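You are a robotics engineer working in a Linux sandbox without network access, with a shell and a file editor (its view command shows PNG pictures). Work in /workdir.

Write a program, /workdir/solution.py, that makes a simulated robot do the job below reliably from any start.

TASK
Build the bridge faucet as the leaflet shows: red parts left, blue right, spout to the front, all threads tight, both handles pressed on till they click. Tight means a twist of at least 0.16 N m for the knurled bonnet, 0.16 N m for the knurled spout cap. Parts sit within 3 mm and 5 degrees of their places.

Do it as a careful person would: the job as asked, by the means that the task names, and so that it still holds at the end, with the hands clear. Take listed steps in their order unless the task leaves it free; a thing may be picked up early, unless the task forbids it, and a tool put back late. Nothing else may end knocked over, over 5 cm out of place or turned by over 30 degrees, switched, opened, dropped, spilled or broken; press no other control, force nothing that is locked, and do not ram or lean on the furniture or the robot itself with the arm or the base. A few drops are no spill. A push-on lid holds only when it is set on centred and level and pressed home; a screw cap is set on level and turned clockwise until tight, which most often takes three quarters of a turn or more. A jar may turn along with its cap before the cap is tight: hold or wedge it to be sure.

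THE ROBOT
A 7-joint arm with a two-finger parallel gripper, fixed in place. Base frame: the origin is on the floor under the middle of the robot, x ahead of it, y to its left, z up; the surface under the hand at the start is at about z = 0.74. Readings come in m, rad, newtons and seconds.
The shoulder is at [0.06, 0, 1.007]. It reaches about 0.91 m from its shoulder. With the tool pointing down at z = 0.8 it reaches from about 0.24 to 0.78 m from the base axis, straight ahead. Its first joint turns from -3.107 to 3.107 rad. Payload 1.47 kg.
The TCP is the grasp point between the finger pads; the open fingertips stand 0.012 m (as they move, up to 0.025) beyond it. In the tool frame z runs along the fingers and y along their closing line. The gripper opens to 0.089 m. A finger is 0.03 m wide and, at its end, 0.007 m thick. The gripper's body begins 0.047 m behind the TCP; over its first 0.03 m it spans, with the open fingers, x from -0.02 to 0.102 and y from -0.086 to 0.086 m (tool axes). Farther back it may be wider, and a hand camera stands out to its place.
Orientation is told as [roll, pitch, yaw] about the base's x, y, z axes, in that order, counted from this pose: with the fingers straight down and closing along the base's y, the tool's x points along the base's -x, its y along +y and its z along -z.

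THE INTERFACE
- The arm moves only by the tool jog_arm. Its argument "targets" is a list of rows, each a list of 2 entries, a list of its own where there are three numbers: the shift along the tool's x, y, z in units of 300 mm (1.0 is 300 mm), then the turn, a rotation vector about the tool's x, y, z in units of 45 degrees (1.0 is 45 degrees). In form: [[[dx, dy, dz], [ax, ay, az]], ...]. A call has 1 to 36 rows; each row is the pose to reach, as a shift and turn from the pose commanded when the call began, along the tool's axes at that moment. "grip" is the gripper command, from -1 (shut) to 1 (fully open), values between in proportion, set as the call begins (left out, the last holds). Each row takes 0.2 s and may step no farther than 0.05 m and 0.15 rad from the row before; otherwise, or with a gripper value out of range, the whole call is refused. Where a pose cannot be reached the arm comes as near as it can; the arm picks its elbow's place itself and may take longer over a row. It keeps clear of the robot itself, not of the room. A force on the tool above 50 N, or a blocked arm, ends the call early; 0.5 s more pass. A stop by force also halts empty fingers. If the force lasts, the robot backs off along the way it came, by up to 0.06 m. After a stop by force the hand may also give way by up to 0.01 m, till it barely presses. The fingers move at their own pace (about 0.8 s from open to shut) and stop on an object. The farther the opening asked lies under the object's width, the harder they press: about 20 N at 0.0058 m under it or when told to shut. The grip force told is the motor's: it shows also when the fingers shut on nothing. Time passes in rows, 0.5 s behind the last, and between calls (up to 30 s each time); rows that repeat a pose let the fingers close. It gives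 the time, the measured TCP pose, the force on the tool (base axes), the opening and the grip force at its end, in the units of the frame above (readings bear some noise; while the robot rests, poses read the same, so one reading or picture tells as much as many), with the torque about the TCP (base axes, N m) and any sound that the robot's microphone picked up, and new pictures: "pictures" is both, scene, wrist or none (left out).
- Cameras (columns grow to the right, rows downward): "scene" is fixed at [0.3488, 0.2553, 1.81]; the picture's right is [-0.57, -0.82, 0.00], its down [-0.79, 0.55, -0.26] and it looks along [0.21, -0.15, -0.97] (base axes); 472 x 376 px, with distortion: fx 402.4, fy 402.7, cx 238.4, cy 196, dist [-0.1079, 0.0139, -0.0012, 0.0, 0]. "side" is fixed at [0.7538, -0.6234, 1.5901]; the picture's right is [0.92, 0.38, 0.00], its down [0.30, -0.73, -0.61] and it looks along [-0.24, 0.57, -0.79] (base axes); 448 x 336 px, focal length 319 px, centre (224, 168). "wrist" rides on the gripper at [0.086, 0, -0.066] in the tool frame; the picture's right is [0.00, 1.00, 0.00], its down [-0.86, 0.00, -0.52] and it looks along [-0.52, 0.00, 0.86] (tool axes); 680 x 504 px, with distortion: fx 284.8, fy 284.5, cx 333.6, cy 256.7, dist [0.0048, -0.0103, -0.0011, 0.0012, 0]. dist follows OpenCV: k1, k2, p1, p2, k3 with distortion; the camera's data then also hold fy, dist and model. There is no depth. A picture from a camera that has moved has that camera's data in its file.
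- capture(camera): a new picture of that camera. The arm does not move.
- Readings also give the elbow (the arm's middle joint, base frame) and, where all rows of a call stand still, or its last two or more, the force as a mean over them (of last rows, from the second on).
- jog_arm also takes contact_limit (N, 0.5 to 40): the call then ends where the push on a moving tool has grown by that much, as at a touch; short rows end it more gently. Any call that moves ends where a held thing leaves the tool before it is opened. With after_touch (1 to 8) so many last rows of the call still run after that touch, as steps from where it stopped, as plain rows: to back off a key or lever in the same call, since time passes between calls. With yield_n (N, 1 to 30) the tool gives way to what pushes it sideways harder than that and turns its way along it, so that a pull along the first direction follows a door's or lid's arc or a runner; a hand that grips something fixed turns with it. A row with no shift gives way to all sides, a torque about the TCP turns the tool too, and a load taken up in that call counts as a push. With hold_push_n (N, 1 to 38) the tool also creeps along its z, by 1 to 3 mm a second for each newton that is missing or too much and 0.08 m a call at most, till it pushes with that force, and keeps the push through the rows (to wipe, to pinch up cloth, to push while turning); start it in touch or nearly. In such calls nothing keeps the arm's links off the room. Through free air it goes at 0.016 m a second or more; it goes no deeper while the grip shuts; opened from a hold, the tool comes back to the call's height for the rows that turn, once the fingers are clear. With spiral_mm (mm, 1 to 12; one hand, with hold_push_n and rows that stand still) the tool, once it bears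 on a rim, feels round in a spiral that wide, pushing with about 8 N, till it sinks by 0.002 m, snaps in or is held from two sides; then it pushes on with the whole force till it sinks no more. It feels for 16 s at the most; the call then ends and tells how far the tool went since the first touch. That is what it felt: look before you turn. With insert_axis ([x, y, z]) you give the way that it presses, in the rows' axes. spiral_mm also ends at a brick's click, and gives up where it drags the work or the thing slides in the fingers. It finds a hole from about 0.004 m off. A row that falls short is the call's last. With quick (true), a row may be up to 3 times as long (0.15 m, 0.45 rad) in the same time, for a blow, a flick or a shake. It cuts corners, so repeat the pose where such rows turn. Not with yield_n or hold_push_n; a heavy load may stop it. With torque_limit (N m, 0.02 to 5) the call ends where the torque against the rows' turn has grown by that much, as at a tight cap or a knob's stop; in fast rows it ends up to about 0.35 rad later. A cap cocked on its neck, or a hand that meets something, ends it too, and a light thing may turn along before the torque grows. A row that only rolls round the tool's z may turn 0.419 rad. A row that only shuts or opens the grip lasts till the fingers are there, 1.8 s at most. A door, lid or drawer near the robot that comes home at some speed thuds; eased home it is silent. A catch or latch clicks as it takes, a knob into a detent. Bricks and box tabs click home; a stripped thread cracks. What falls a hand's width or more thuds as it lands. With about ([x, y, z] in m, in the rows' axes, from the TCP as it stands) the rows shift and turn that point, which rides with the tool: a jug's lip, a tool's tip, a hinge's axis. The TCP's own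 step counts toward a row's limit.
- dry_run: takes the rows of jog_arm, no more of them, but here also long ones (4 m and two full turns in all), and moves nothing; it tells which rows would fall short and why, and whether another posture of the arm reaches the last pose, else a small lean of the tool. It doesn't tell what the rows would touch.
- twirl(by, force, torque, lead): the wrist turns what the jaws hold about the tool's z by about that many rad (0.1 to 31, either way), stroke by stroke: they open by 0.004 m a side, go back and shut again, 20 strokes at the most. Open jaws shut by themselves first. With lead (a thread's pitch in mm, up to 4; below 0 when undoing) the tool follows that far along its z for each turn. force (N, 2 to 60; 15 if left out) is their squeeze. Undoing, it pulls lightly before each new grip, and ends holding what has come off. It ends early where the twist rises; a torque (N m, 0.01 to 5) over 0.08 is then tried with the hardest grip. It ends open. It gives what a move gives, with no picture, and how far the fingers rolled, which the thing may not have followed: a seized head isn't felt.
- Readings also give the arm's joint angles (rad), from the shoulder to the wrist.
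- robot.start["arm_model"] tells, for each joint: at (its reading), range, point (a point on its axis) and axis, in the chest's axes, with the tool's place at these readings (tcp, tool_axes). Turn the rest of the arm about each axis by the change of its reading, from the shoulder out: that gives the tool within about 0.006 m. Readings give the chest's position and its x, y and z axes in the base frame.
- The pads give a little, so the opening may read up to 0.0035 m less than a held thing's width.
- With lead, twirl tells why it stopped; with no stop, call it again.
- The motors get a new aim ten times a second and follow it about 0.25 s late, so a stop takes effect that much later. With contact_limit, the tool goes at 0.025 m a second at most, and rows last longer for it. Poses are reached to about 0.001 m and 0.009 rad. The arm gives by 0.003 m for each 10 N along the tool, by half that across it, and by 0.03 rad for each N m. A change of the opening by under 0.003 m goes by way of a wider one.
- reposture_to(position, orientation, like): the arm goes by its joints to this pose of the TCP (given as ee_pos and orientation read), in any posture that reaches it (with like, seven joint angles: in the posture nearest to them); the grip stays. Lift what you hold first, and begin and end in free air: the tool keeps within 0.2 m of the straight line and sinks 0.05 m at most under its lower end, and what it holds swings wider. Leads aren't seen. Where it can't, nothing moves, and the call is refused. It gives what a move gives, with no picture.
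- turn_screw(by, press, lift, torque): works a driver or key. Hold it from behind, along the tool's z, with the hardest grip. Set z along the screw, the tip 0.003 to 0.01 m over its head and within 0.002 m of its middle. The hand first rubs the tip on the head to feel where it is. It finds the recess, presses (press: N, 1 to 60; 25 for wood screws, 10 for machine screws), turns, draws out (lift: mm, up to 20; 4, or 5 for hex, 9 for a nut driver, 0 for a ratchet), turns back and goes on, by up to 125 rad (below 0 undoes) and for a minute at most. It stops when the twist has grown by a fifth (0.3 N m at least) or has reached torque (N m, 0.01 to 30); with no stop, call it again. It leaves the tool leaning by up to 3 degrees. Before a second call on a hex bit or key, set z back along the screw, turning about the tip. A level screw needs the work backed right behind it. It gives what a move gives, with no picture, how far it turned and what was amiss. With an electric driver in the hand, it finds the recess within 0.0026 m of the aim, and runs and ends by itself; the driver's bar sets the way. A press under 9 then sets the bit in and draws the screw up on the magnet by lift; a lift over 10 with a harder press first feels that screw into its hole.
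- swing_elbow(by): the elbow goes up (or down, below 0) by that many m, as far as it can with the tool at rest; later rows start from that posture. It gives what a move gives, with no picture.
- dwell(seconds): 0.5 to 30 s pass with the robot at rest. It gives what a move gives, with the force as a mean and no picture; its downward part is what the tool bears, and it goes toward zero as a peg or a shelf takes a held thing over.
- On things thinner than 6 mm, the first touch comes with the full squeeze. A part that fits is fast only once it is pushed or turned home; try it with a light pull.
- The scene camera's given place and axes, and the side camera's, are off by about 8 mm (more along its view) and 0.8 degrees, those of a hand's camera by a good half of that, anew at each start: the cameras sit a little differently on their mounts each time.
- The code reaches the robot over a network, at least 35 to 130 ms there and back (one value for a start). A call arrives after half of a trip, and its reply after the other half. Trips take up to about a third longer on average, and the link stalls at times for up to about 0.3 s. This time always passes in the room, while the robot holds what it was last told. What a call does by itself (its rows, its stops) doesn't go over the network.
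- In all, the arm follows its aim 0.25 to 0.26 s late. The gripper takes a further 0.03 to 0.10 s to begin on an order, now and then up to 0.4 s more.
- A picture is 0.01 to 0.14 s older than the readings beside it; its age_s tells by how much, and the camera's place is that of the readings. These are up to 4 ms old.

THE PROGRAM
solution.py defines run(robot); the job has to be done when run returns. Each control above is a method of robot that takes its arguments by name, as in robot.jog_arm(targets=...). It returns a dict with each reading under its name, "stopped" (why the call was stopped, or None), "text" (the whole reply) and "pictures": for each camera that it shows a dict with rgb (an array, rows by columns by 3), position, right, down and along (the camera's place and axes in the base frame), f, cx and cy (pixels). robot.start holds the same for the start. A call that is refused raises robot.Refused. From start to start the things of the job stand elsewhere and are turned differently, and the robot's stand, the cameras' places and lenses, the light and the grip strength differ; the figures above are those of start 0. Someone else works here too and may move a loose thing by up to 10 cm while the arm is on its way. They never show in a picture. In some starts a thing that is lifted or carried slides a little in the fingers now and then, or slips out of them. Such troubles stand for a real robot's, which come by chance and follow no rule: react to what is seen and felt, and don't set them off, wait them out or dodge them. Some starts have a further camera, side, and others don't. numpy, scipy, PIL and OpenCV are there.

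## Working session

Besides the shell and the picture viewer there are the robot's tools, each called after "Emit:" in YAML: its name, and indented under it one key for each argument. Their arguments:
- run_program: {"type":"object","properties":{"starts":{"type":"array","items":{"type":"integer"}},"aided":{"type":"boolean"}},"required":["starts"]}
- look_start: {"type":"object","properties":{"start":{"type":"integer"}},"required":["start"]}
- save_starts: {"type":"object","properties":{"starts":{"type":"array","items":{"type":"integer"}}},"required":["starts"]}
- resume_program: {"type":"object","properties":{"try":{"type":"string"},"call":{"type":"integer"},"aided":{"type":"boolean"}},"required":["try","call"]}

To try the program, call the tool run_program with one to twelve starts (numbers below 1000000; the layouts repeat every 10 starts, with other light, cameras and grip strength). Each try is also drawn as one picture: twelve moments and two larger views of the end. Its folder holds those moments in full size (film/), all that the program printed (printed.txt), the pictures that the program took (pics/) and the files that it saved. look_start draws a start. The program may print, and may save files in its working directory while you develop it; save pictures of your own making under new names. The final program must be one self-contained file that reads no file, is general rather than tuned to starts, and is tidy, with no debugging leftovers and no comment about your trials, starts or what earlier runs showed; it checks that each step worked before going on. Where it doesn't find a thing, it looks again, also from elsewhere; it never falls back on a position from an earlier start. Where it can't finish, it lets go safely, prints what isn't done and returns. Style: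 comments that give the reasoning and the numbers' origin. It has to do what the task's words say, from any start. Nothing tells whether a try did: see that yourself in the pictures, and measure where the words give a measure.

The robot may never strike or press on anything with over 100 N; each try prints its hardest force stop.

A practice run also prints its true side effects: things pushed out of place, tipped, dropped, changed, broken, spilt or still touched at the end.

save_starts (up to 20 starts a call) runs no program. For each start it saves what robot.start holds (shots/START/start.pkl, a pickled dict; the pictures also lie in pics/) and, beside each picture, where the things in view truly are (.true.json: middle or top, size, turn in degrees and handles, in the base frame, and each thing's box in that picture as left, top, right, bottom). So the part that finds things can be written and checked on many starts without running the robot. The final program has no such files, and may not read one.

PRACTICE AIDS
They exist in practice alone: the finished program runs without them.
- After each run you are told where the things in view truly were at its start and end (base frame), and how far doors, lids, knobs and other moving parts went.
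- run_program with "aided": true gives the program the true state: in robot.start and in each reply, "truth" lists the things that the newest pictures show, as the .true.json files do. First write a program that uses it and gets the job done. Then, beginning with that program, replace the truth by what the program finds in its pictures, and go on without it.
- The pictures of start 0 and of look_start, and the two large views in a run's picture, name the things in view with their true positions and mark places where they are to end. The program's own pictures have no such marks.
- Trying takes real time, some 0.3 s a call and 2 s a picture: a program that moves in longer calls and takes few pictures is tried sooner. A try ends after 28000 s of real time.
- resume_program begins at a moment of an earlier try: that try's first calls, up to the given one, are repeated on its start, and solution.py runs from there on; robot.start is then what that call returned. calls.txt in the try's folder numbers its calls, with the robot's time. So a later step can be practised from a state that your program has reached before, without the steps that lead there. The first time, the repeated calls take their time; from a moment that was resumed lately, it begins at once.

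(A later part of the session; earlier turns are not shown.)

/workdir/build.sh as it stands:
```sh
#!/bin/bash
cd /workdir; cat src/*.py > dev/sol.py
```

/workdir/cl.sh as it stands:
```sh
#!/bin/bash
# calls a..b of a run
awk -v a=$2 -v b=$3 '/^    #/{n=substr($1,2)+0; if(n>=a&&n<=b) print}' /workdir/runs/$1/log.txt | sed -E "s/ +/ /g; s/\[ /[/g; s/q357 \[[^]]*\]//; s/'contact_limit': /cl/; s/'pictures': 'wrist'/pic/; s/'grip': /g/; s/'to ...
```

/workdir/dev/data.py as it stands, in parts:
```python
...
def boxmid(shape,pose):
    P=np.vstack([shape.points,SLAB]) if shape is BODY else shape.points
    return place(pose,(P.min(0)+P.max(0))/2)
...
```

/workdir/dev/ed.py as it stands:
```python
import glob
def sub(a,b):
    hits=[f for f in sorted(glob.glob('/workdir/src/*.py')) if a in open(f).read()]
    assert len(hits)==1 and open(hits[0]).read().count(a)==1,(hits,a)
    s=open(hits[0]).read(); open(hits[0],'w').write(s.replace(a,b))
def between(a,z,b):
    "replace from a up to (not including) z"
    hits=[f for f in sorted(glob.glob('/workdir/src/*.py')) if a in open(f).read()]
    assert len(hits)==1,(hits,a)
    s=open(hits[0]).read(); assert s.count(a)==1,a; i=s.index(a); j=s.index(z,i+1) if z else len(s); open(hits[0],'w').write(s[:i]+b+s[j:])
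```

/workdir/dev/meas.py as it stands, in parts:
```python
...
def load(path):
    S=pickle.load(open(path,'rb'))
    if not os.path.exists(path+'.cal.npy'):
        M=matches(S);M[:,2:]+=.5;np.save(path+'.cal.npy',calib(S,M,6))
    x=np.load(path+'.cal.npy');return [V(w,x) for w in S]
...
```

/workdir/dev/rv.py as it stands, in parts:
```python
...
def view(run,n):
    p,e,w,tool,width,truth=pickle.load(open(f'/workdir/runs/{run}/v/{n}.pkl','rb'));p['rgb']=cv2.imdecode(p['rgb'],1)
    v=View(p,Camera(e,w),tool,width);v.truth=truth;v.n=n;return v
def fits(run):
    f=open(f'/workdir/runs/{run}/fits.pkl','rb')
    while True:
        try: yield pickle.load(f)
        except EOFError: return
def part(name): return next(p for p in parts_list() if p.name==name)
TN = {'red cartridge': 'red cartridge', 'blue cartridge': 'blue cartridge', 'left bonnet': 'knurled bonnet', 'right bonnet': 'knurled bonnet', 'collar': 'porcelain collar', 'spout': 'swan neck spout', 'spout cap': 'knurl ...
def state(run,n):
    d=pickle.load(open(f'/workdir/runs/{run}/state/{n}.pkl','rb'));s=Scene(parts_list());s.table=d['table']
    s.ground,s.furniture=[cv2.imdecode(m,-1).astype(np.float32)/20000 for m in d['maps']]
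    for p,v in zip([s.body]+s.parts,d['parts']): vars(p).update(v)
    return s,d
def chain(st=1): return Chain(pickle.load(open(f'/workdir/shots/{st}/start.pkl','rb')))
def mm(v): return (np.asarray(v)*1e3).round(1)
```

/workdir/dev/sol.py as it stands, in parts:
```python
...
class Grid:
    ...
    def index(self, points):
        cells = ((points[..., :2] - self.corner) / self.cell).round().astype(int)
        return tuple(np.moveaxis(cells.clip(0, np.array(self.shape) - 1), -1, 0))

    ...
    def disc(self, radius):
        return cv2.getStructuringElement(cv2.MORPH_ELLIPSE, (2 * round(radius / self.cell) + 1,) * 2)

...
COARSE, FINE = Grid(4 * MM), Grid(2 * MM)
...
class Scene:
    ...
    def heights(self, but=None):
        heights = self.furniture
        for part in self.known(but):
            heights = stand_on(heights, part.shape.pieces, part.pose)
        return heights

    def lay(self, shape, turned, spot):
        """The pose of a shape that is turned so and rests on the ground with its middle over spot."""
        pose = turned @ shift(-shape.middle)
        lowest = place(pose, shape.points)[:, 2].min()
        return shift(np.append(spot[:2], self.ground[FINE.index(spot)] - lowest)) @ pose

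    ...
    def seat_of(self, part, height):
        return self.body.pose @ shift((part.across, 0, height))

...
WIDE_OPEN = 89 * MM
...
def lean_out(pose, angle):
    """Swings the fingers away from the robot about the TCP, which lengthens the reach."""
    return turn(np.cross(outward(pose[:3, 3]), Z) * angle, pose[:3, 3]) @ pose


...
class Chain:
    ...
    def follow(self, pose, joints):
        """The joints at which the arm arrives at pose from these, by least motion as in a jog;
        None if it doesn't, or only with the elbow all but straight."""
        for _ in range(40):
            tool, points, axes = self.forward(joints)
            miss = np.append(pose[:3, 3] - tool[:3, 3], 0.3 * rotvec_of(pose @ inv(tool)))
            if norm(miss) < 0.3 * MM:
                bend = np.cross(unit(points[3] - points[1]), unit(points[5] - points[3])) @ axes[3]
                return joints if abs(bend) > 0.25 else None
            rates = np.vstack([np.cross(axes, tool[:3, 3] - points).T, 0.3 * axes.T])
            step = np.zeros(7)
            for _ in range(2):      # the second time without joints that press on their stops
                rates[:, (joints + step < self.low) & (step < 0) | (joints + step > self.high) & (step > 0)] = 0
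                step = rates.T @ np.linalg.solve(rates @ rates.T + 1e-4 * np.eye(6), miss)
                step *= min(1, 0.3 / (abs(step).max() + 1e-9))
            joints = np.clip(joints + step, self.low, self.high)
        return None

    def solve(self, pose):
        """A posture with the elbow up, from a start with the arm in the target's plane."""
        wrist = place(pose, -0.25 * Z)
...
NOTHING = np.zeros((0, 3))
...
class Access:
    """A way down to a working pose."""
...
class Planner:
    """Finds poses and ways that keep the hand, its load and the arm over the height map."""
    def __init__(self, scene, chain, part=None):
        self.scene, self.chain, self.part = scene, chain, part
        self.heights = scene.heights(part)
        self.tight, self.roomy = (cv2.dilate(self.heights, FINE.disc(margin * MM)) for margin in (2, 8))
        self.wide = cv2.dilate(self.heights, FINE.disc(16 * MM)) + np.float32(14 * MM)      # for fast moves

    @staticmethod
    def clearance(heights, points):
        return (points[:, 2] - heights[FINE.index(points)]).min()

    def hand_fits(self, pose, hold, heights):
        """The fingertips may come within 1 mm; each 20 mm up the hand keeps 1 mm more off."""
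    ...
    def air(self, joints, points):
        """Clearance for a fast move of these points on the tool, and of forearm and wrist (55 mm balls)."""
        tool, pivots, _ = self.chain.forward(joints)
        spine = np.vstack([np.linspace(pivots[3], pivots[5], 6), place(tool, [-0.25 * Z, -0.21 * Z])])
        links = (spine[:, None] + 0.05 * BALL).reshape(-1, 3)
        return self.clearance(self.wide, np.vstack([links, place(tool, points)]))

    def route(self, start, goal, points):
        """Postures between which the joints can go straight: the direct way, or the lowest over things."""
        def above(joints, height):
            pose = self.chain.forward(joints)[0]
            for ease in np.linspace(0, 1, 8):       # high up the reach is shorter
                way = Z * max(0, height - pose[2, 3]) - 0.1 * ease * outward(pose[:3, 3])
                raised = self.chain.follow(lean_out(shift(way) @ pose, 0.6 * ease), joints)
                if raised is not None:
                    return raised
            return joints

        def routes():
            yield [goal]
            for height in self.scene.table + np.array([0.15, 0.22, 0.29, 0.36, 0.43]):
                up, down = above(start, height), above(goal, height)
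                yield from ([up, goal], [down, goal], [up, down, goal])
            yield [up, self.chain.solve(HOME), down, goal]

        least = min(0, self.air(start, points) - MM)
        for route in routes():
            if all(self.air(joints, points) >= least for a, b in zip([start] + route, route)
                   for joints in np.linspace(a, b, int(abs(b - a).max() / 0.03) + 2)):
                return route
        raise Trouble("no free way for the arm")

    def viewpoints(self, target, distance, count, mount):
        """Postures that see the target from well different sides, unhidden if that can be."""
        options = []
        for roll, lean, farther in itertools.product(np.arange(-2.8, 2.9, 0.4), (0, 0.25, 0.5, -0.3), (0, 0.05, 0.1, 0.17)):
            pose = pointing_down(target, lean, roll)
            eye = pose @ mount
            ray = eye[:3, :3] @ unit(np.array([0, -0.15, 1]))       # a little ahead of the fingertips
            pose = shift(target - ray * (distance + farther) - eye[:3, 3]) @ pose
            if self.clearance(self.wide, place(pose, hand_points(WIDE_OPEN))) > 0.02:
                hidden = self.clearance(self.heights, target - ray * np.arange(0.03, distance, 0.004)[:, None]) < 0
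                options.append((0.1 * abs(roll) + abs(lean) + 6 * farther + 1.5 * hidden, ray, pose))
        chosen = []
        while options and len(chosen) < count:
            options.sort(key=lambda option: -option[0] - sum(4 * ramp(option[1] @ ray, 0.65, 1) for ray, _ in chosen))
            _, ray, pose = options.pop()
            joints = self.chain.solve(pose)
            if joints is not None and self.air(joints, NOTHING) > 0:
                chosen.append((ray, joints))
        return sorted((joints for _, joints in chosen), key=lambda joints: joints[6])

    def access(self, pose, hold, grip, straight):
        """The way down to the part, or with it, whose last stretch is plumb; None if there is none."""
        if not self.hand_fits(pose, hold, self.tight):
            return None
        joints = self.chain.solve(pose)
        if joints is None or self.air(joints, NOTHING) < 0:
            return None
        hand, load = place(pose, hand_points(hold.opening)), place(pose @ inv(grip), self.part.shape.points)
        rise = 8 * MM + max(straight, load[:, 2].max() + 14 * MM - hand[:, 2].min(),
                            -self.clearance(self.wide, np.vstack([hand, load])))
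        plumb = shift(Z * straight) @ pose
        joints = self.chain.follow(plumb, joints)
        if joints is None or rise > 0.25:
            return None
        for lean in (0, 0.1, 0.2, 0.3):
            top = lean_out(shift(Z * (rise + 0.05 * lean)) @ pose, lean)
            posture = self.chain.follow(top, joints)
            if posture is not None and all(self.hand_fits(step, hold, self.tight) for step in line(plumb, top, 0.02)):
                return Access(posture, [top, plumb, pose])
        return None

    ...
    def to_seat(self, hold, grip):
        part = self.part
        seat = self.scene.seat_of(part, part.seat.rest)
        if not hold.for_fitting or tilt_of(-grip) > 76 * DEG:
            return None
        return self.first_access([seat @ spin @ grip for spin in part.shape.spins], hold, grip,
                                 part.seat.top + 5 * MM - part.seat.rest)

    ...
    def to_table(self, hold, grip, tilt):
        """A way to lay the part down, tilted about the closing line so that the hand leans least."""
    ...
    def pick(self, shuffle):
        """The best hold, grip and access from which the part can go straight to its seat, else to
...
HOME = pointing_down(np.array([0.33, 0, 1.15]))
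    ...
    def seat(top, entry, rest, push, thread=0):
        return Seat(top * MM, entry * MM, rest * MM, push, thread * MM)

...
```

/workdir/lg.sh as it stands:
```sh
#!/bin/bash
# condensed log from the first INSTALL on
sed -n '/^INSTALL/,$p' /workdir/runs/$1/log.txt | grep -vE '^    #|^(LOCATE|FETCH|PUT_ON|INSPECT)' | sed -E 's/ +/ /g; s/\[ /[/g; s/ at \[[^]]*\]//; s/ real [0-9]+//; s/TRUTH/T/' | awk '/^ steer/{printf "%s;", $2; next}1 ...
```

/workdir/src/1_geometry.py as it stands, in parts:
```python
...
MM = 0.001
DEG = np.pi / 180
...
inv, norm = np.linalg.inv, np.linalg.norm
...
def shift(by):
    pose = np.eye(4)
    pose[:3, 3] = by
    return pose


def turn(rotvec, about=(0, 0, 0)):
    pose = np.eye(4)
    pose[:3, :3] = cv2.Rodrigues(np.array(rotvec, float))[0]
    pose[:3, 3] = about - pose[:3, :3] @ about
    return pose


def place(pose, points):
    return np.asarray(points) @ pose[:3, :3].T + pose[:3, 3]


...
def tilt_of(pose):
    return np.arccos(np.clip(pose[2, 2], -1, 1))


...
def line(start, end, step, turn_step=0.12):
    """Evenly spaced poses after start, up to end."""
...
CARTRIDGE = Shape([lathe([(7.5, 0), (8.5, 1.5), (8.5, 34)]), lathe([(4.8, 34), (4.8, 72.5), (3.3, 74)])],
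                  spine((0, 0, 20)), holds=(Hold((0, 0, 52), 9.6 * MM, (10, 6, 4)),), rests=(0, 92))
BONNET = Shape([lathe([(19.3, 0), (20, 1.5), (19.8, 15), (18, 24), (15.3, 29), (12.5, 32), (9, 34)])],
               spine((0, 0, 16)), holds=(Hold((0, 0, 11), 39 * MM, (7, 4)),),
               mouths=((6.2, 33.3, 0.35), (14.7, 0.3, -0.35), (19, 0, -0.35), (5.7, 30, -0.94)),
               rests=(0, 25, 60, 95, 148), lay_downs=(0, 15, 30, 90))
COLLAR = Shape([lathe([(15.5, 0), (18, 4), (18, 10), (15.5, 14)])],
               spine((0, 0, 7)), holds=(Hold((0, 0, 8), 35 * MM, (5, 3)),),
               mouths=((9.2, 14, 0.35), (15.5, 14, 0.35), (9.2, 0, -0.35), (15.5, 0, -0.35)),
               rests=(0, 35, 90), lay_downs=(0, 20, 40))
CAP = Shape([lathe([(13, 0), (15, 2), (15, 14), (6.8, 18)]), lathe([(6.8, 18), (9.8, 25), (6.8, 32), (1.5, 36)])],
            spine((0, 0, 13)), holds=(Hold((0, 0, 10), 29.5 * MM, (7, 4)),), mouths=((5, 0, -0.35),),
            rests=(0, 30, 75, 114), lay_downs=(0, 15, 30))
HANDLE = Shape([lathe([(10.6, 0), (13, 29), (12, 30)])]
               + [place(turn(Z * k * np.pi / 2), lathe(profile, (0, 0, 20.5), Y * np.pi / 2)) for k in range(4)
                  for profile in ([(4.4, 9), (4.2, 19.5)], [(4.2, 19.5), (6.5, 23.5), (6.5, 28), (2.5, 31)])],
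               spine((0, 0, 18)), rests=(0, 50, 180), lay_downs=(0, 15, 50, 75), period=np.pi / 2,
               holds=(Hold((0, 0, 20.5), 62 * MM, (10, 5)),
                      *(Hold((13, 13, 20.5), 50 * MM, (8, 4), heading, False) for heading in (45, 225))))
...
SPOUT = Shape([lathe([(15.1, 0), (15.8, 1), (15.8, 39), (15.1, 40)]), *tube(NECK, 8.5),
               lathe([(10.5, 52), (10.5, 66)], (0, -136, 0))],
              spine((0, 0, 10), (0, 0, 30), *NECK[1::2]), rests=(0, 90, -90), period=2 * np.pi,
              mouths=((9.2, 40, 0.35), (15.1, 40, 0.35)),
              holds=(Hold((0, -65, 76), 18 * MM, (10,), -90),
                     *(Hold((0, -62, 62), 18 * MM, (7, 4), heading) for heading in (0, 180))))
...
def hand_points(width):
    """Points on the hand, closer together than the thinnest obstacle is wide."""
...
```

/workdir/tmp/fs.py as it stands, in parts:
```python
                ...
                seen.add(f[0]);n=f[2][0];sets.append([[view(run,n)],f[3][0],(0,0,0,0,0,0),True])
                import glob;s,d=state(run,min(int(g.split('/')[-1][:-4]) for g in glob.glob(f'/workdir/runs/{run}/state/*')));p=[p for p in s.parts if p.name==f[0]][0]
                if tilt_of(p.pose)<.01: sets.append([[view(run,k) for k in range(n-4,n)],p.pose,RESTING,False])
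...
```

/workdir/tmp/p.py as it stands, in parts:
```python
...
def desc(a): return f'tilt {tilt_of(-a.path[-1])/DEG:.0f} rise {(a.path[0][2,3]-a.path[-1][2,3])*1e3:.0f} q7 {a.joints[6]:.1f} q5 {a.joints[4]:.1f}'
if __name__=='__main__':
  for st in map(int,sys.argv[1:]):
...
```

```bash
cd /workdir; ./lg.sh 017_start0 | head -14; ./cl.sh 017_start0 38 52; for s in 1 2 8 9; do echo == $s; ./lg.sh 017_start$s | grep -B2 -A5 'no longer' | grep -vE 'RECOVER|INSTALL'; done
```

```text
INSTALL #28 red cartridge
 loose red cartridge v[11, 12, 13] 0.95 tilt 0.0 T d[0.7 0.2 -0.2] tilt 0
 pick hold 0 slant 10 grip [2.6 0. 66.6] tooltilt 10 then None
2; held v15 0.99 tilt 0.1 T d[1.4 0.8 -0.4] tilt 0 moved [0. 0.1 -0.2] 0.0
TROUBLE it slipped out of the fingers
RECOVER #46
INSTALL #47 red cartridge
 loose red cartridge v[16, 17, 18] 0.14 tilt 89.0 T d[-38.4 25.3 30.4] tilt 90
 loose red cartridge v[17, 18, 16] 0.97 tilt 91.8 T d[0.3 0.8 -0.9] tilt 90
 loose red cartridge v[19, 20, 21] 0.97 tilt 90.7 T d[0.5 1. -0.5] tilt 90
TROUBLE no way to grip it
RECOVER #68
INSTALL #69 red cartridge
 loose red cartridge v[22, 23, 24] 0.98 tilt 91.0 T d[0.3 0.9 -0.4] tilt 90
 #38 85.6 repo0 [726.2 -280.2 137.3] F [0.5 -0.2 -1.1] [0.0 0.01 0.01] w 0.0262 0.0  
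 #39 86.4 jog_1 {pic} [726. -280.1 137.1] F [0.1 -0.19 -0.28] [0.01 -0.01 0.02] w 0.0262 0.1  
 #40 89.5 jog_12 {cl8} [726.9 -281.4 82.8] F [0.0 0.1 1.1] [-0.03 0.04 0.0] w 0.0262 0.1  
 #41 90.3 jog_1 [725.9 -280.6 82.1] F [-0.5 -0.2 0.3] [0.03 0.0 0.0] w 0.0262 0.1  
 #42 91.1 jog_1 [726.1 -280.7 80.5] F [0.5 0.2 0.5] [0.0 0.0 0.04] w 0.0262 0.0  
 #43 92.4 jog_1 {g-1.0} [726. -280.7 80.2] F [0.19 0.05 0.14] [-0.02 0.01 -0.02] w 0.0101 20.0  
 #44 95.6 jog_13 {cl12} [727.7 -282.2 136.7] F [-0.6 -0.6 -0.8] [0.02 -0.02 0.0] w 0.0101 20.0  
 #45 96.4 jog_1 {pic} [727.7 -282.1 136.7] F [-0.03 0.06 0.01] [0.01 0.01 0.05] w 0.0101 19.7  
 #46 100.1 jog_14 [711. -17.7 218.3] F [0.1 1.3 0.5] [-0.02 -0.04 -0.03] w 0.0 16.3  STOP row 14: the held thing left the tool; the command HEARD thud
 #47 101.2 jog_1 {g-0.73} [711.2 -18.4 218.6] F [-0.13 -0.4 0.29] [0.01 0.02 0.0] w 0.0119 0.1  
 #48 102.6 jog_1 {g1} [711.2 -18.5 218.6] F [-0.16 0.11 0.05] [-0.02 -0.01 0.0] w 0.0889 0.0  
 #49 104.8 repo0 [697.5 -15.7 180.7] F [0.1 0.0 0.0] [0.02 -0.01 0.0] w 0.0889 0.1  
 #50 107.0 repo0 [659.1 -22.3 152.1] F [0.1 -0.3 -0.1] [0.01 0.0 0.02] w 0.0889 0.1  
 #51 107.8 jog_1 {pic} [659.4 -22.4 152. ] F [-0.34 -0.23 0.22] [0.03 -0.02 0.01] w 0.0889 0.0  
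 #52 108.9 repo0 [658.3 -23.2 220.8] F [0.3 0.2 0.5] [0.0 0.0 0.02] w 0.0889 0.1  
== 1
 loose right bonnet v[42, 43, 44] 1.13 tilt 23.3 T d[0.5 1.6 0.5] tilt 23
 pick hold 0 slant 0 grip [-0. 0. 28.] tooltilt 23 then None
TROUBLE it is no longer there
 loose right bonnet v[46, 47, 48] -0.10 tilt 91.2 T d[48. -73.5 -1.2] tilt 0
 loose right bonnet v[46, 47, 48] 1.08 tilt 0.0 T d[0.9 0.8 0.5] tilt 0
 loose right bonnet v[49, 50, 51] 1.14 tilt 0.0 T d[1. 0.8 0.5] tilt 0
== 2
 loose left bonnet v[29, 30, 31] 1.03 tilt 0.0 T d[0.6 1.6 0.1] tilt 0
 pick hold 0 slant 10 grip [-3. 0. 27.7] tooltilt 10 then None
TROUBLE it is no longer there
 loose left bonnet v[33, 34, 35] 0.00 tilt 87.7 T d[20.3 86.4 3.3] tilt 0
 loose left bonnet v[35, 34, 33] 1.03 tilt 0.0 T d[0.1 1.1 0.1] tilt 0
 loose left bonnet v[36, 37, 38] 1.06 tilt 0.0 T d[0.1 1.7 0.1] tilt 0
== 8
2; fixed collar v[68, 69, 70] 0.60 tilt 0.7 T d[-0.4 -2.6 3.1] tilt 0 seat [-0.5 -1.4 115.2]
 pick hold 0 slant 0 grip [-0. 0. 27.3] tooltilt 1 then None
TROUBLE it is no longer there
 fixed collar v[72, 73, 74] 0.63 tilt 1.7 T d[-0.1 -2.2 2.5] tilt 0 seat [-0.2 -0.9 114.6]
 pick hold 0 slant 0 grip [-0. 0. 27.3] tooltilt 2 then None
1; held v76 0.37 tilt 1.5 T d[-0. -1.9 1.4] tilt 1 moved [0.3 0.1 1.4] 0.7 seat [-0.3 -0.7 198.5]
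== 9
 loose collar v[55, 56, 57] 1.04 tilt 0.0 T d[0.7 1. 0. ] tilt 0
 pick hold 0 slant 0 grip [-0. 0. 27.3] tooltilt 0 then None
TROUBLE it is no longer there
 loose collar v[59, 60, 61] 0.00 tilt 56.9 T d[-20.3 78.7 9.3] tilt 0
 loose collar v[60, 59] 0.45 tilt 41.1 T d[-12.1 -55.6 24.1] tilt 0
 loose collar v[61, 60, 59] 0.41 tilt 27.8 T d[-2.3 -1.2 6.2] tilt 0
```

```bash
cd /workdir; ./lg.sh 017_start1 | sed -n '/INSTALL.*spout$/,/INSTALL.*red handle/p' | awk 'NR<=12 || NR>42' | cut -c1-150 | head -48; cat > tmp/a.py <<'E'
import sys; sys.path.insert(0,'/workdir/dev')
from rv import *
# true motion of held parts in the tool frame
for st in range(10):
    run=f'{sys.argv[1]}_start{st}';last=None
    for f in fits(run):
        if not f[1]: last=None;continue
        v=view(run,f[2][0]);p=part(f[0]);T=[t for t in v.truth if t['name']==TN[f[0]]]
        if not T: continue
        t=min(T,key=lambda t:norm(t['centre']-v.tool[:3,3]));c=place(inv(v.tool),t['centre'])
        if last is None or last[0]!=f[0]: last=(f[0],place(inv(v.tool),boxmid(p.shape,f[3][0])))
        if abs(c-last[1])[2]>.0013 or abs(c-last[1])[0]>.003: print(st,f[0],v.n,mm(c-last[1]),t['tilt'],'est',mm(place(inv(v.tool),boxmid(p.shape,f[4]))-last[1]),round(tilt_of(f[4])/DEG))
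        last=(f[0],c)
E
python3 tmp/a.py 017
```

```text
INSTALL #396 spout
 loose spout v[70, 71, 72] 1.12 tilt 1.9 T d[1.1 1.5 -0.9] tilt 2 dyaw -0.4
 pick hold 0 slant 0 grip [-0. -65. 91.] tooltilt 2 then None
1; held v74 0.31 tilt 1.5 T d[0.6 2.2 -0.7] tilt 2 dyaw 0.8 moved [0.4 0.1 -0.4] 0.3
 held v75 0.27 tilt 0.3 T d[0.3 1.9 -1. ] tilt 1 dyaw 0.7 moved [0.2 -0. -0.3] 0.2 seat [0.4 -1.4 202.3] spin -0.3
1; held v76 0.28 tilt 0.4 T d[1. 1.4 -1.1] tilt 1 dyaw 0.7 moved [-0.3 -0.1 0.3] -0.2 seat [-0.6 -0.6 164.6] spin -0.3
 held v77 0.27 tilt 0.2 T d[1.1 1.6 -1.4] tilt 1 dyaw -0.3 moved [-0.3 0. 0.3] -0.2 seat [-0.6 -0.2 168.5] spin -0.3
5; held v78 0.27 tilt 0.2 T d[0.5 2. -1.2] tilt 2 dyaw 0.2 moved [-0.1 0.4 0. ] -0.1 seat [1.4 0.5 165.8] spin 0.2
 held v79 0.27 tilt 0.1 T d[0.3 0.9 -1.4] tilt 2 dyaw 0.3 moved [-0.2 0. 0.2] -0.1 seat [1. 0.3 169.6] spin 0.3
1; held v80 0.28 tilt 0.4 T d[0.3 1. -1. ] tilt 2 dyaw -0.2 moved [0.3 -0. -0.2] 0.2 seat [0.5 0.9 165.4] spin -0.2
 held v81 0.28 tilt 0.3 T d[0.3 1.2 -0.9] tilt 2 dyaw -0.2 moved [0.1 -0. -0. ] 0.1 seat [0.5 0.9 169.4] spin -0.2
5; held v82 0.28 tilt 0.6 T d[0.2 1.2 -0.4] tilt 3 dyaw -0.1 moved [0.5 0.3 -0.3] 0.3 seat [0. 1.1 165.1] spin -0.1
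 held v110 0.29 tilt 0.3 T d[1.1 1.8 -1.1] tilt 4 dyaw -0.2 moved [-0.2 0.3 0.1] -0.1 seat [-1.9 0.8 166.5] spin -0.2
INSTALL #577 spout
 loose spout v[111, 112, 113] -0.05 tilt 3.6 T d[48. -28.6 67.8] tilt 93 dyaw 122.9
 loose spout v[111, 112, 113] 0.98 tilt 94.8 T d[1.8 1.6 -0.3] tilt 93 dyaw -13.4
 loose spout v[114, 115, 116] 0.97 tilt 93.3 T d[1.9 1.5 0.1] tilt 93 dyaw 3.2
 pick hold 2 slant 30 grip [16.8 -62. 73.1] tooltilt 63 then None
2; held v118 0.57 tilt 93.4 T d[2.3 0.9 -0.5] tilt 93 dyaw 4.2 moved [0.2 -0.1 0.2] 0.0
 held v119 0.57 tilt 0.3 T d[0. 1.9 -1.6] tilt 0 dyaw -0.1 moved [0.3 0.1 0.1] 0.1 seat [0.4 -0.7 224.3] spin -0.1
5; held v120 0.45 tilt 0.3 T d[0.4 1.2 -2. ] tilt 0 dyaw -0.9 moved [0.2 0. 0.1] -0.0 seat [-1.1 0.2 159.6] spin 0.1
 held v121 0.38 tilt 0.4 T d[0.4 1.2 -1.4] tilt 0 dyaw -1.2 moved [-0.3 -0.1 -0.1] -0.3 seat [0.1 0.6 152.6] spin -0.2
 held v122 0.39 tilt 0.3 T d[0.2 2.3 -1.5] tilt 1 dyaw -0.2 moved [-0.2 0.1 0.1] -0.2 seat [0. -0.1 144.7] spin -0.2
 held v123 0.42 tilt 0.2 T d[-0. 1.5 -1.4] tilt 1 dyaw -0.7 moved [-0. 0. 0.2] -0.1 seat [-0.4 -0.4 136.3] spin 0.3
 held v124 0.41 tilt 0.5 T d[0.3 1.2 -1.2] tilt 0 dyaw -1.1 moved [-0.1 0.1 0.3] -0.1 seat [-0.2 0.2 128.3] spin -0.1
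 held v125 0.40 tilt 0.2 T d[0.2 2.1 -1.4] tilt 1 dyaw -1.2 moved [-0.2 0.1 0.3] -0.1 seat [0.4 -0.4 125.7] spin -0.2
 fixed spout v[126, 127, 128] 0.98 tilt 2.2 T d[0.4 1.5 -1. ] tilt 3 dyaw 0.1 seat [0.1 -0.1 126.1] spin -9.9
INSTALL #636 spout cap
 loose spout cap v[129, 130, 131] 0.90 tilt 0.0 T d[0.7 1.3 0.5] tilt 0
 pick hold 0 slant 0 grip [-0. 0. 27.7] tooltilt 0 then None
3; held v133 0.65 tilt 0.1 T d[0.9 1.6 0.8] tilt 0 moved [-0. 0. -0.1] -0.0
 held v134 0.64 tilt 0.2 T d[0.3 1.5 0.5] tilt 0 moved [0. 0. 0.3] -0.0 seat [0.6 0.6 225. ]
1; fixed spout cap v[135, 136, 137] 0.70 tilt 0.3 T d[-0.1 1.9 -0.9] tilt 0 seat [-0.6 -0. 169.5]
SCREW #672 spout cap
2;4;0;0;0;0;1;2;0;0; fixed spout cap v[138, 139, 140] 0.70 tilt 0.4 T d[0.1 1.8 -0.9] tilt 0 seat [-0.4 -0.2 165.6]
INSTALL #747 red handle
1 spout 118 [ -8.3   5.4 -13.4] 93 est [ -7.9   4.1 -11.3] 93
2 spout 73 [-1.8  0.6 -1.6] 2 est [-0.  0. -0.] 2
4 red cartridge 15 [-0.8  0.9  1.6] 5 est [-1.5 -0.   2.5] 6
5 left bonnet 38 [12.5  0.8 -6.4] 90 est [11.2  1.4 -6.1] 91
6 spout 66 [ 1.1  0.2 -2.3] 2 est [ 0.1  0.  -0.1] 2
8 collar 59 [-2.3 -0.2  2.5] 0 est [-1.6  0.1  2.2] 20
8 collar 76 [-1.7  0.3  2.8] 1 est [0.2 0.1 1.4] 1
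8 spout cap 108 [-1.7 -0.1 -8.9] 1 est [ 0.2  1.  -8.9] 6
9 spout 83 [-1.7 -0.2 -1.5] 2 est [0.1 0.1 0. ] 2
```

```bash
cd /workdir; ./lg.sh 017_start4 | sed -n '3,9p'; echo ==8; ./lg.sh 017_start8 | sed -n '/INSTALL.*collar/,/fixed collar/p' | head -12 | cut -c1-140;  ./lg.sh 017_start8 | sed -n '/INSTALL.*spout cap/,/SCREW/p' | cut -c1-140; echo ==5; ./lg.sh 017_start5 | sed -n '/INSTALL.*left bonnet/,/SCREW/p' | cut -c1-140
```

```text
 pick hold 0 slant 20 grip [5.1 0. 65.9] tooltilt 20 then None
3; held v15 1.03 tilt 5.6 T d[0.3 0.9 -1.1] tilt 5 moved [-1.7 -0. 2.4] -0.4
 held v16 0.83 tilt 0.7 T d[-0. 1.7 -0.9] tilt 1 moved [-0.4 -0. -0.1] -0.4 seat [-0.1 -0.9 152. ]
2; fixed red cartridge v[17, 18, 19] 0.95 tilt 0.6 T d[0.3 1.2 -0.1] tilt 0 seat [0.9 1. 96.8]
INSTALL #66 blue cartridge
 loose blue cartridge v[20, 21, 22] 0.98 tilt 0.0 T d[0.3 1.2 0.2] tilt 0
 pick hold 0 slant 0 grip [-0. 0. 66.8] tooltilt 0 then None
==8
INSTALL #315 collar
 loose collar v[55, 56, 57] 0.67 tilt 20.1 T d[0.2 -3.2 3.3] tilt 0
 pick hold 0 slant 50 grip [10.6 0. 28.6] tooltilt 30 then None
1; held v59 0.20 tilt 20.5 T d[0.5 -0.4 0.7] tilt 0 moved [-1.6 0.1 2.2] -0.2
 held v60 0.21 tilt 0.1 T d[-0.2 -2.7 -0. ] tilt 20 moved [-2.3 -0. 1.9] -0.0 seat [0.5 1.6 197.1]
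 held v61 0.21 tilt 0.3 T d[-0. -2.5 -0.2] tilt 20 moved [-2.3 0. 2.1] 0.1 seat [-1.1 -0.4 173.9]
 held v62 0.22 tilt 0.2 T d[-0.6 -2.6 -0.3] tilt 19 moved [-2.3 0. 2. ] 0.1 seat [0.2 -0.4 173.9]
 held v63 0.21 tilt 0.2 T d[-0.6 -2.1 -0.1] tilt 19 moved [-2.2 0. 2.1] 0.1 seat [0.4 -0.9 173. ]
 held v64 0.23 tilt 0.1 T d[0.2 -2.4 3.2] tilt 18 moved [-0.1 -0.1 -0.3] -0.2 seat [0. -0.2 177.4]
 held v65 0.22 tilt 0.3 T d[-0.4 -3.1 -0.3] tilt 18 moved [-2.2 0. 2.1] 0.2 seat [-0.6 0.1 173.8]
 held v66 0.21 tilt 0.2 T d[-0.3 -2.4 0.3] tilt 18 moved [-2.2 -0. 2.1] 0.1 seat [0.5 -0.1 173.5]
 held v67 0.22 tilt 0.2 T d[0.2 -2.9 0.2] tilt 18 moved [-2.4 -0. 1.5] -0.2 seat [-0. 0.3 174.4]
INSTALL #477 spout cap
 loose spout cap v[99, 100, 101] 0.75 tilt 114.6 T d[0.4 -1.8 -1. ] tilt 114
 pick hold 0 slant 100 grip [19. 0. 15.8] tooltilt 15 then 30
5;LAY_DOWN #498
 held v103 0.59 tilt 114.3 T d[1. -1. 0.2] tilt 113 moved [-0.1 0. -1. ] -0.2
 loose spout cap v[104, 105, 106] 0.93 tilt 0.0 T d[0.8 -1.4 -0.2] tilt 0
 pick hold 0 slant 0 grip [-0. 0. 27.7] tooltilt 0 then None
6; held v108 0.47 tilt 5.8 T d[0.9 -1.9 -0. ] tilt 1 moved [-1.6 0.2 -0.5] -6.0
 held v109 0.43 tilt 0.2 T d[1.3 -1.5 1.6] tilt 6 moved [-0.1 0.2 -0.8] 0.0 seat [0.2 -0.3 227.8]
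1; held v110 0.29 tilt 6.2 T d[0.8 -1.7 0.7] tilt 5 moved [1.5 0.2 -0. ] 6.0 seat [1.1 0.8 181. ]
12; fixed spout cap v[111, 112, 113] 0.62 tilt 1.0 T d[0.5 -1.9 -2. ] tilt 0 seat [-1.1 0.1 169.2]
SCREW #566 spout cap
==5
INSTALL #114 left bonnet
 loose left bonnet v[29, 30, 31] 1.38 tilt 146.5 T d[-0.8 0.4 0.4] tilt 148
 pick hold 0 slant 100 grip [-15.2 0. -0.8] tooltilt 52 then 90
4;LAY_DOWN #135
 held v33 0.43 tilt 146.9 T d[-1.3 0.3 2.1] tilt 148 moved [2.2 -0.8 -1.9] -0.1
 loose left bonnet v[34, 35, 36] 0.86 tilt 90.5 T d[-1.1 0. -1.3] tilt 90
 pick hold 0 slant 30 grip [-8.5 0. 25.7] tooltilt 61 then None
4; held v38 0.48 tilt 90.7 T d[-0.3 -0.5 -1.3] tilt 90 moved [0.1 -0. 0.2] 0.2
 held v39 0.47 tilt 0.2 T d[-1. 1.3 -0.7] tilt 0 moved [0. -0. 0.2] 0.0 seat [0.1 -0. 191.3]
2; fixed left bonnet v[40, 41, 42] 0.77 tilt 0.4 T d[-1.4 0.4 -0.8] tilt 0 seat [0.5 -0.1 111.2]
SCREW #186 left bonnet
```

```bash
cd /workdir; for s in 2 3 5 6 7 8 9; do echo -n "$s: "; ./lg.sh 017_start$s | sed -n '/INSTALL.*spout$/,/INSTALL.*cap/p' | grep -E 'held|fixed' | sed -E 's/.* T d\[[^]]*\] tilt ([0-9]+).*seat \[([^ ]+) ([^ ]+) ([0-9]+).*/t\1(\2,\3)\4/; s/.* T d\[[^]]*\] tilt ([0-9]+).*/t\1/' | tr '\n' ' '; echo; done; python3 - <<'E'
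import re
for s in (1,2,3,5,6,7,8,9):
    L=open(f'/workdir/runs/017_start{s}/log.txt').read().split('\n');o=f'{s}:'
    for i,l in enumerate(L):
        if 'torque grew' in l:
            o+=' | '+re.search(r' w (\S+ \S+)',l)[1][3:]+':'
            for m in L[i:]:
                if "'grip'" in m: break
                o+=' %d'%round(100*float(re.search(r'(\S+)\] w ',m)[1]))
    print(o, {x for l in L for x in re.findall('HEARD (.*)',l)})
E
```

```text
2: t2 t0(-0.9,-0.4)202 t0(-0.6,-0.7)160 t1(-0.5,-1.4)151 t1(0.6,-1.2)145 t1(-0.1,-1.1)144 t0(0.4,-0.4)143 t1(0.4,-0.6)135 t0(-0.4,-0.1)128 t0(-0.6,0.3)128 t0(-0.3,0.9)132 t0(-0.6,0.1)126 t2(-0.4,0.3)125 
3: t3 t0(-0.7,0.5)202 t0(-1.1,-0.8)160 t0(0.3,-1.4)156 t0(0.2,-1.8)154 t1(-0.1,-1.)151 t0(0.1,-0.7)145 t0(0.,-0.6)139 t0(-0.1,-1.1)130 t0(0.6,-0.9)128 t0(0.8,-0.2)128 t0(0.7,-0.7)131 t0(0.6,0.1)127 t0(-0.4,0.)124 t2(-0.1,0.5)125 
5: t1 t0(1.5,1.3)204 t1(0.6,-1.)158 t0(0.2,-0.1)157 t0(0.3,-0.6)149 t1(-1.3,-0.5)140 t0(-0.5,0.9)133 t0(0.7,1.)128 t1(-0.,0.8)126 t2(-0.1,0.5)126 
6: t2 t0(-0.1,1.)206 t0(-0.5,-1.3)159 t1(0.7,-0.5)151 t0(-0.6,-0.6)143 t0(0.4,0.8)135 t0(-0.2,0.7)128 t0(-0.,0.4)126 t2(-0.3,0.1)126 
7: t2 t0(1.6,1.1)201 t1(0.6,0.2)160 t0(0.5,-0.5)151 t0(-0.4,0.4)146 t1(-0.7,0.3)139 t1(0.2,0.3)137 t0(0.1,-0.1)129 t2(-0.1,-0.2)126 t2(-0.5,0.4)126 
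8: t2 t1(-1.5,-0.3)203 t1(-0.6,-0.7)159 t1(-0.2,-1.2)149 t1(0.2,-1.2)141 t1(0.5,-0.8)138 t1(0.3,-0.6)137 t1(0.2,-0.4)132 t1(0.1,-0.1)125 t2(0.4,0.7)126 
9: t2 t0(0.7,1.)204 t0(0.,-0.1)159 t0(-0.,-0.9)151 t1(-0.2,-0.8)143 t0(0.5,0.1)139 t0(0.5,0.9)137 t0(-0.7,0.8)134 t0(0.5,-0.9)125 t2(-0.,0.6)126 
1: | 404 23.5: -18 24 30 27 | 393 23.5: -17 24 30 26 | 293 24.0: -11 20 23 25 29 25 {'snap'}
2: | 382 25.1: -20 18 27 25 28 26 24 32 29 | 399 27.8: -20 21 23 27 30 24 | 295 27.8: -27 23 23 21 24 23 26 23 31 25 {'snap'}
3: | 402 25.6: -24 21 28 27 24 28 29 26 | 389 25.4: -5 21 25 29 27 | 296 26.0: -19 18 20 24 24 26 25 26 28 28 28 22 {'snap'}
5: | 393 22.6: -11 28 29 28 | 379 19.0: -22 20 24 26 26 22 28 29 27 | 292 21.7: 1 21 17 24 20 23 26 22 17 23 22 19 set()
6: | 4 27.9: -23 22 25 26 29 24 | 396 27.5: -19 25 26 26 31 29 | 297 28.2: -17 22 25 25 29 25 {'snap'}
7: | 398 27.6: -18 21 26 25 29 27 | 379 25.2: -29 23 25 23 25 28 24 27 31 30 | 296 28.0: -10 20 26 27 26 23 22 21 18 18 19 20 {'snap'}
8: | 379 28.1: -22 24 24 25 25 28 24 32 26 | 38 27.3: -20 0 26 25 25 29 30 | 295 27.9: -14 25 27 28 26 30 27 {'snap'}
9: | 38 27.9: -22 23 24 27 27 26 34 30 | 381 25.3: -23 24 22 25 27 25 33 26 | 301 27.8: -25 23 18 21 17 13 11 13 16 17 15 20 {'snap'}
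```

```bash
cd /workdir; python3 - <<'E'
import sys; sys.path.insert(0,'dev')
from ed import *
sub('''        self.wide = cv2.dilate(self.heights, FINE.disc(16 * MM)) + np.float32(14 * MM)      # for fast moves
''','''        # For fast moves, and a little more for their ends, which are reached only to a millimetre or two.
        self.wide = cv2.dilate(self.roomy, FINE.disc(6 * MM)) + np.float32(14 * MM)
        self.wider = cv2.dilate(self.wide, FINE.disc(8 * MM)) + np.float32(8 * MM)
''')
sub('if self.clearance(self.wide, place(pose, hand_points(WIDE_OPEN))) > 0.02:','if self.clearance(self.wider, place(pose, hand_points(WIDE_OPEN))) > 0.01:')
sub('''        rise = 8 * MM + max(straight, load[:, 2].max() + 14 * MM - hand[:, 2].min(),
                            -self.clearance(self.wide, np.vstack([hand, load])))
''','''        rise = max(straight + 8 * MM, load[:, 2].max() + 22 * MM - hand[:, 2].min())
''')
between('        if joints is None or rise > 0.25:','        return None\n\n    @staticmethod\n    def awk','''        if joints is None:
            return None
        for lean in (0, 0.1, 0.2, 0.3):
            top = lean_out(shift(Z * (rise + 0.05 * lean)) @ pose, lean)
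            top[2, 3] -= min(0, self.clearance(self.wider, place(top @ inv(pose), np.vstack([hand, load]))))
            posture = self.chain.follow(top, joints)
            if (posture is not None and self.air(posture, NOTHING) > 5 * MM
                    and all(self.hand_fits(step, hold, self.tight) for step in line(plumb, top, 0.02))):
                return Access(posture, [top, plumb, pose])
''')
sub('        least = min(0, self.air(start, points) - MM)\n','')
sub('>= least for','> 0 for')
sub('tilt_of(-grip) > 76 * DEG','tilt_of(-grip) > 95 * DEG')
E
cat > tmp/st.py <<'E'
import sys,glob; sys.path.insert(0,'/workdir/dev')
from rv import *
import collections
cv2.setNumThreads(1)
TIL={id(CARTRIDGE):[90],id(BONNET):[0,90,148],id(COLLAR):[0],id(CAP):[0,114],id(HANDLE):[0,50,180],id(SPOUT):[93,-93]}
def case(seed):
    r=np.random.default_rng(seed);st=seed%10;run=f'017_start{st}';s,d=state(run,min(int(g.split('/')[-1][:-4]) for g in glob.glob(f'/workdir/runs/{run}/state/*')));k=r.integers(9)
    for p in s.parts[:k]: p.pose=s.seat_of(p,p.seat.rest);p.fitted=True
    p=s.parts[k];a=p.middle;b=s.seat_of(p,0)[:3,3];H=s.heights(p);tilt=r.choice(TIL[id(p.shape)])
    while True:
        spot=a+(b-a)*r.random()+r.normal(size=3)*.05;pose=s.lay(p.shape,turn(Z*r.random()*7)@turn(Y*tilt*DEG)@turn(Z*(45*DEG if p.shape is HANDLE else 0)),spot);P=place(pose,p.shape.points)
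        if Planner.clearance(H,P)>-1e-4 and np.ptp(s.ground[FINE.index(P)])<.001: break
    p.pose=pose;return s,p,tilt,chain(st),d
if __name__=='__main__':
  res=collections.defaultdict(list);T=[]
  for seed in range(int(sys.argv[1]),int(sys.argv[2])):
    s,p,tilt,ch,d=case(seed);t0=time.time()
    try:
        pl=Planner(s,ch,p);hold,grip,acc,t=pl.pick(lambda:0);o='S' if t is None else f't{t/DEG:.0f}'
        Planner(s,ch).route(ch.solve(HOME),acc.joints,hand_points(round(hold.opening,3)))
        a2=pl.to_seat(hold,grip) if t is None else pl.to_table(hold,grip,t);pl.route(acc.joints,a2.joints,np.vstack([hand_points(hold.width),place(inv(grip),p.shape.points)]))
    except Trouble as e: o=f'FAIL{seed}'+('r' if 'free' in str(e) else '')
    res[p.name.split()[-1],int(tilt)].append(o);T.append(time.time()-t0)
  for k in sorted(res): print(k,dict(collections.Counter(res[k])))
  print('time',np.mean(T),max(T))
E
./build.sh; (timeout 550 python3 tmp/st.py 0 120 > tmp/o1 2>&1 & timeout 550 python3 tmp/st.py 120 240 > tmp/o2 2>&1; wait); cat tmp/o1 tmp/o2 | tr -d "'" | sed 's/: 1,/,/g'
```

```text
(bonnet, 0) {S: 6}
(bonnet, 90) {S: 3}
(bonnet, 148) {t90: 5, FAIL21r, t30: 2}
(cap, 0) {S: 8}
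(cap, 114) {t30: 3, FAIL5, t114: 2, FAIL100: 1}
(cartridge, 90) {S: 17, FAIL14, FAIL30, FAIL34, FAIL35, t90, FAIL77, FAIL79, FAIL81, FAIL94, FAIL107: 1}
(collar, 0) {S: 19}
(handle, 0) {S: 6}
(handle, 50) {t0: 14}
(handle, 180) {t180: 3, FAIL15r, t75: 5}
(spout, -93) {S: 8}
(spout, 93) {S: 2, t93: 3}
time 0.6434418002764384 2.355552911758423
(bonnet, 0) {S: 8}
(bonnet, 90) {S: 8, FAIL154: 1}
(bonnet, 148) {S: 2, t30, t90: 10}
(cap, 0) {S: 7}
(cap, 114) {S, t114: 2, FAIL175, FAIL181, FAIL217: 1}
(cartridge, 90) {t90, S: 12, FAIL155, FAIL207, FAIL212, FAIL214, FAIL219, FAIL231: 1}
(collar, 0) {S: 16}
(handle, 0) {S: 7}
(handle, 50) {t0: 7}
(handle, 180) {t75: 14, t180: 2}
(spout, -93) {S: 7}
(spout, 93) {S: 2, t93: 3}
time 0.6892113069693248 1.7210705280303955
```

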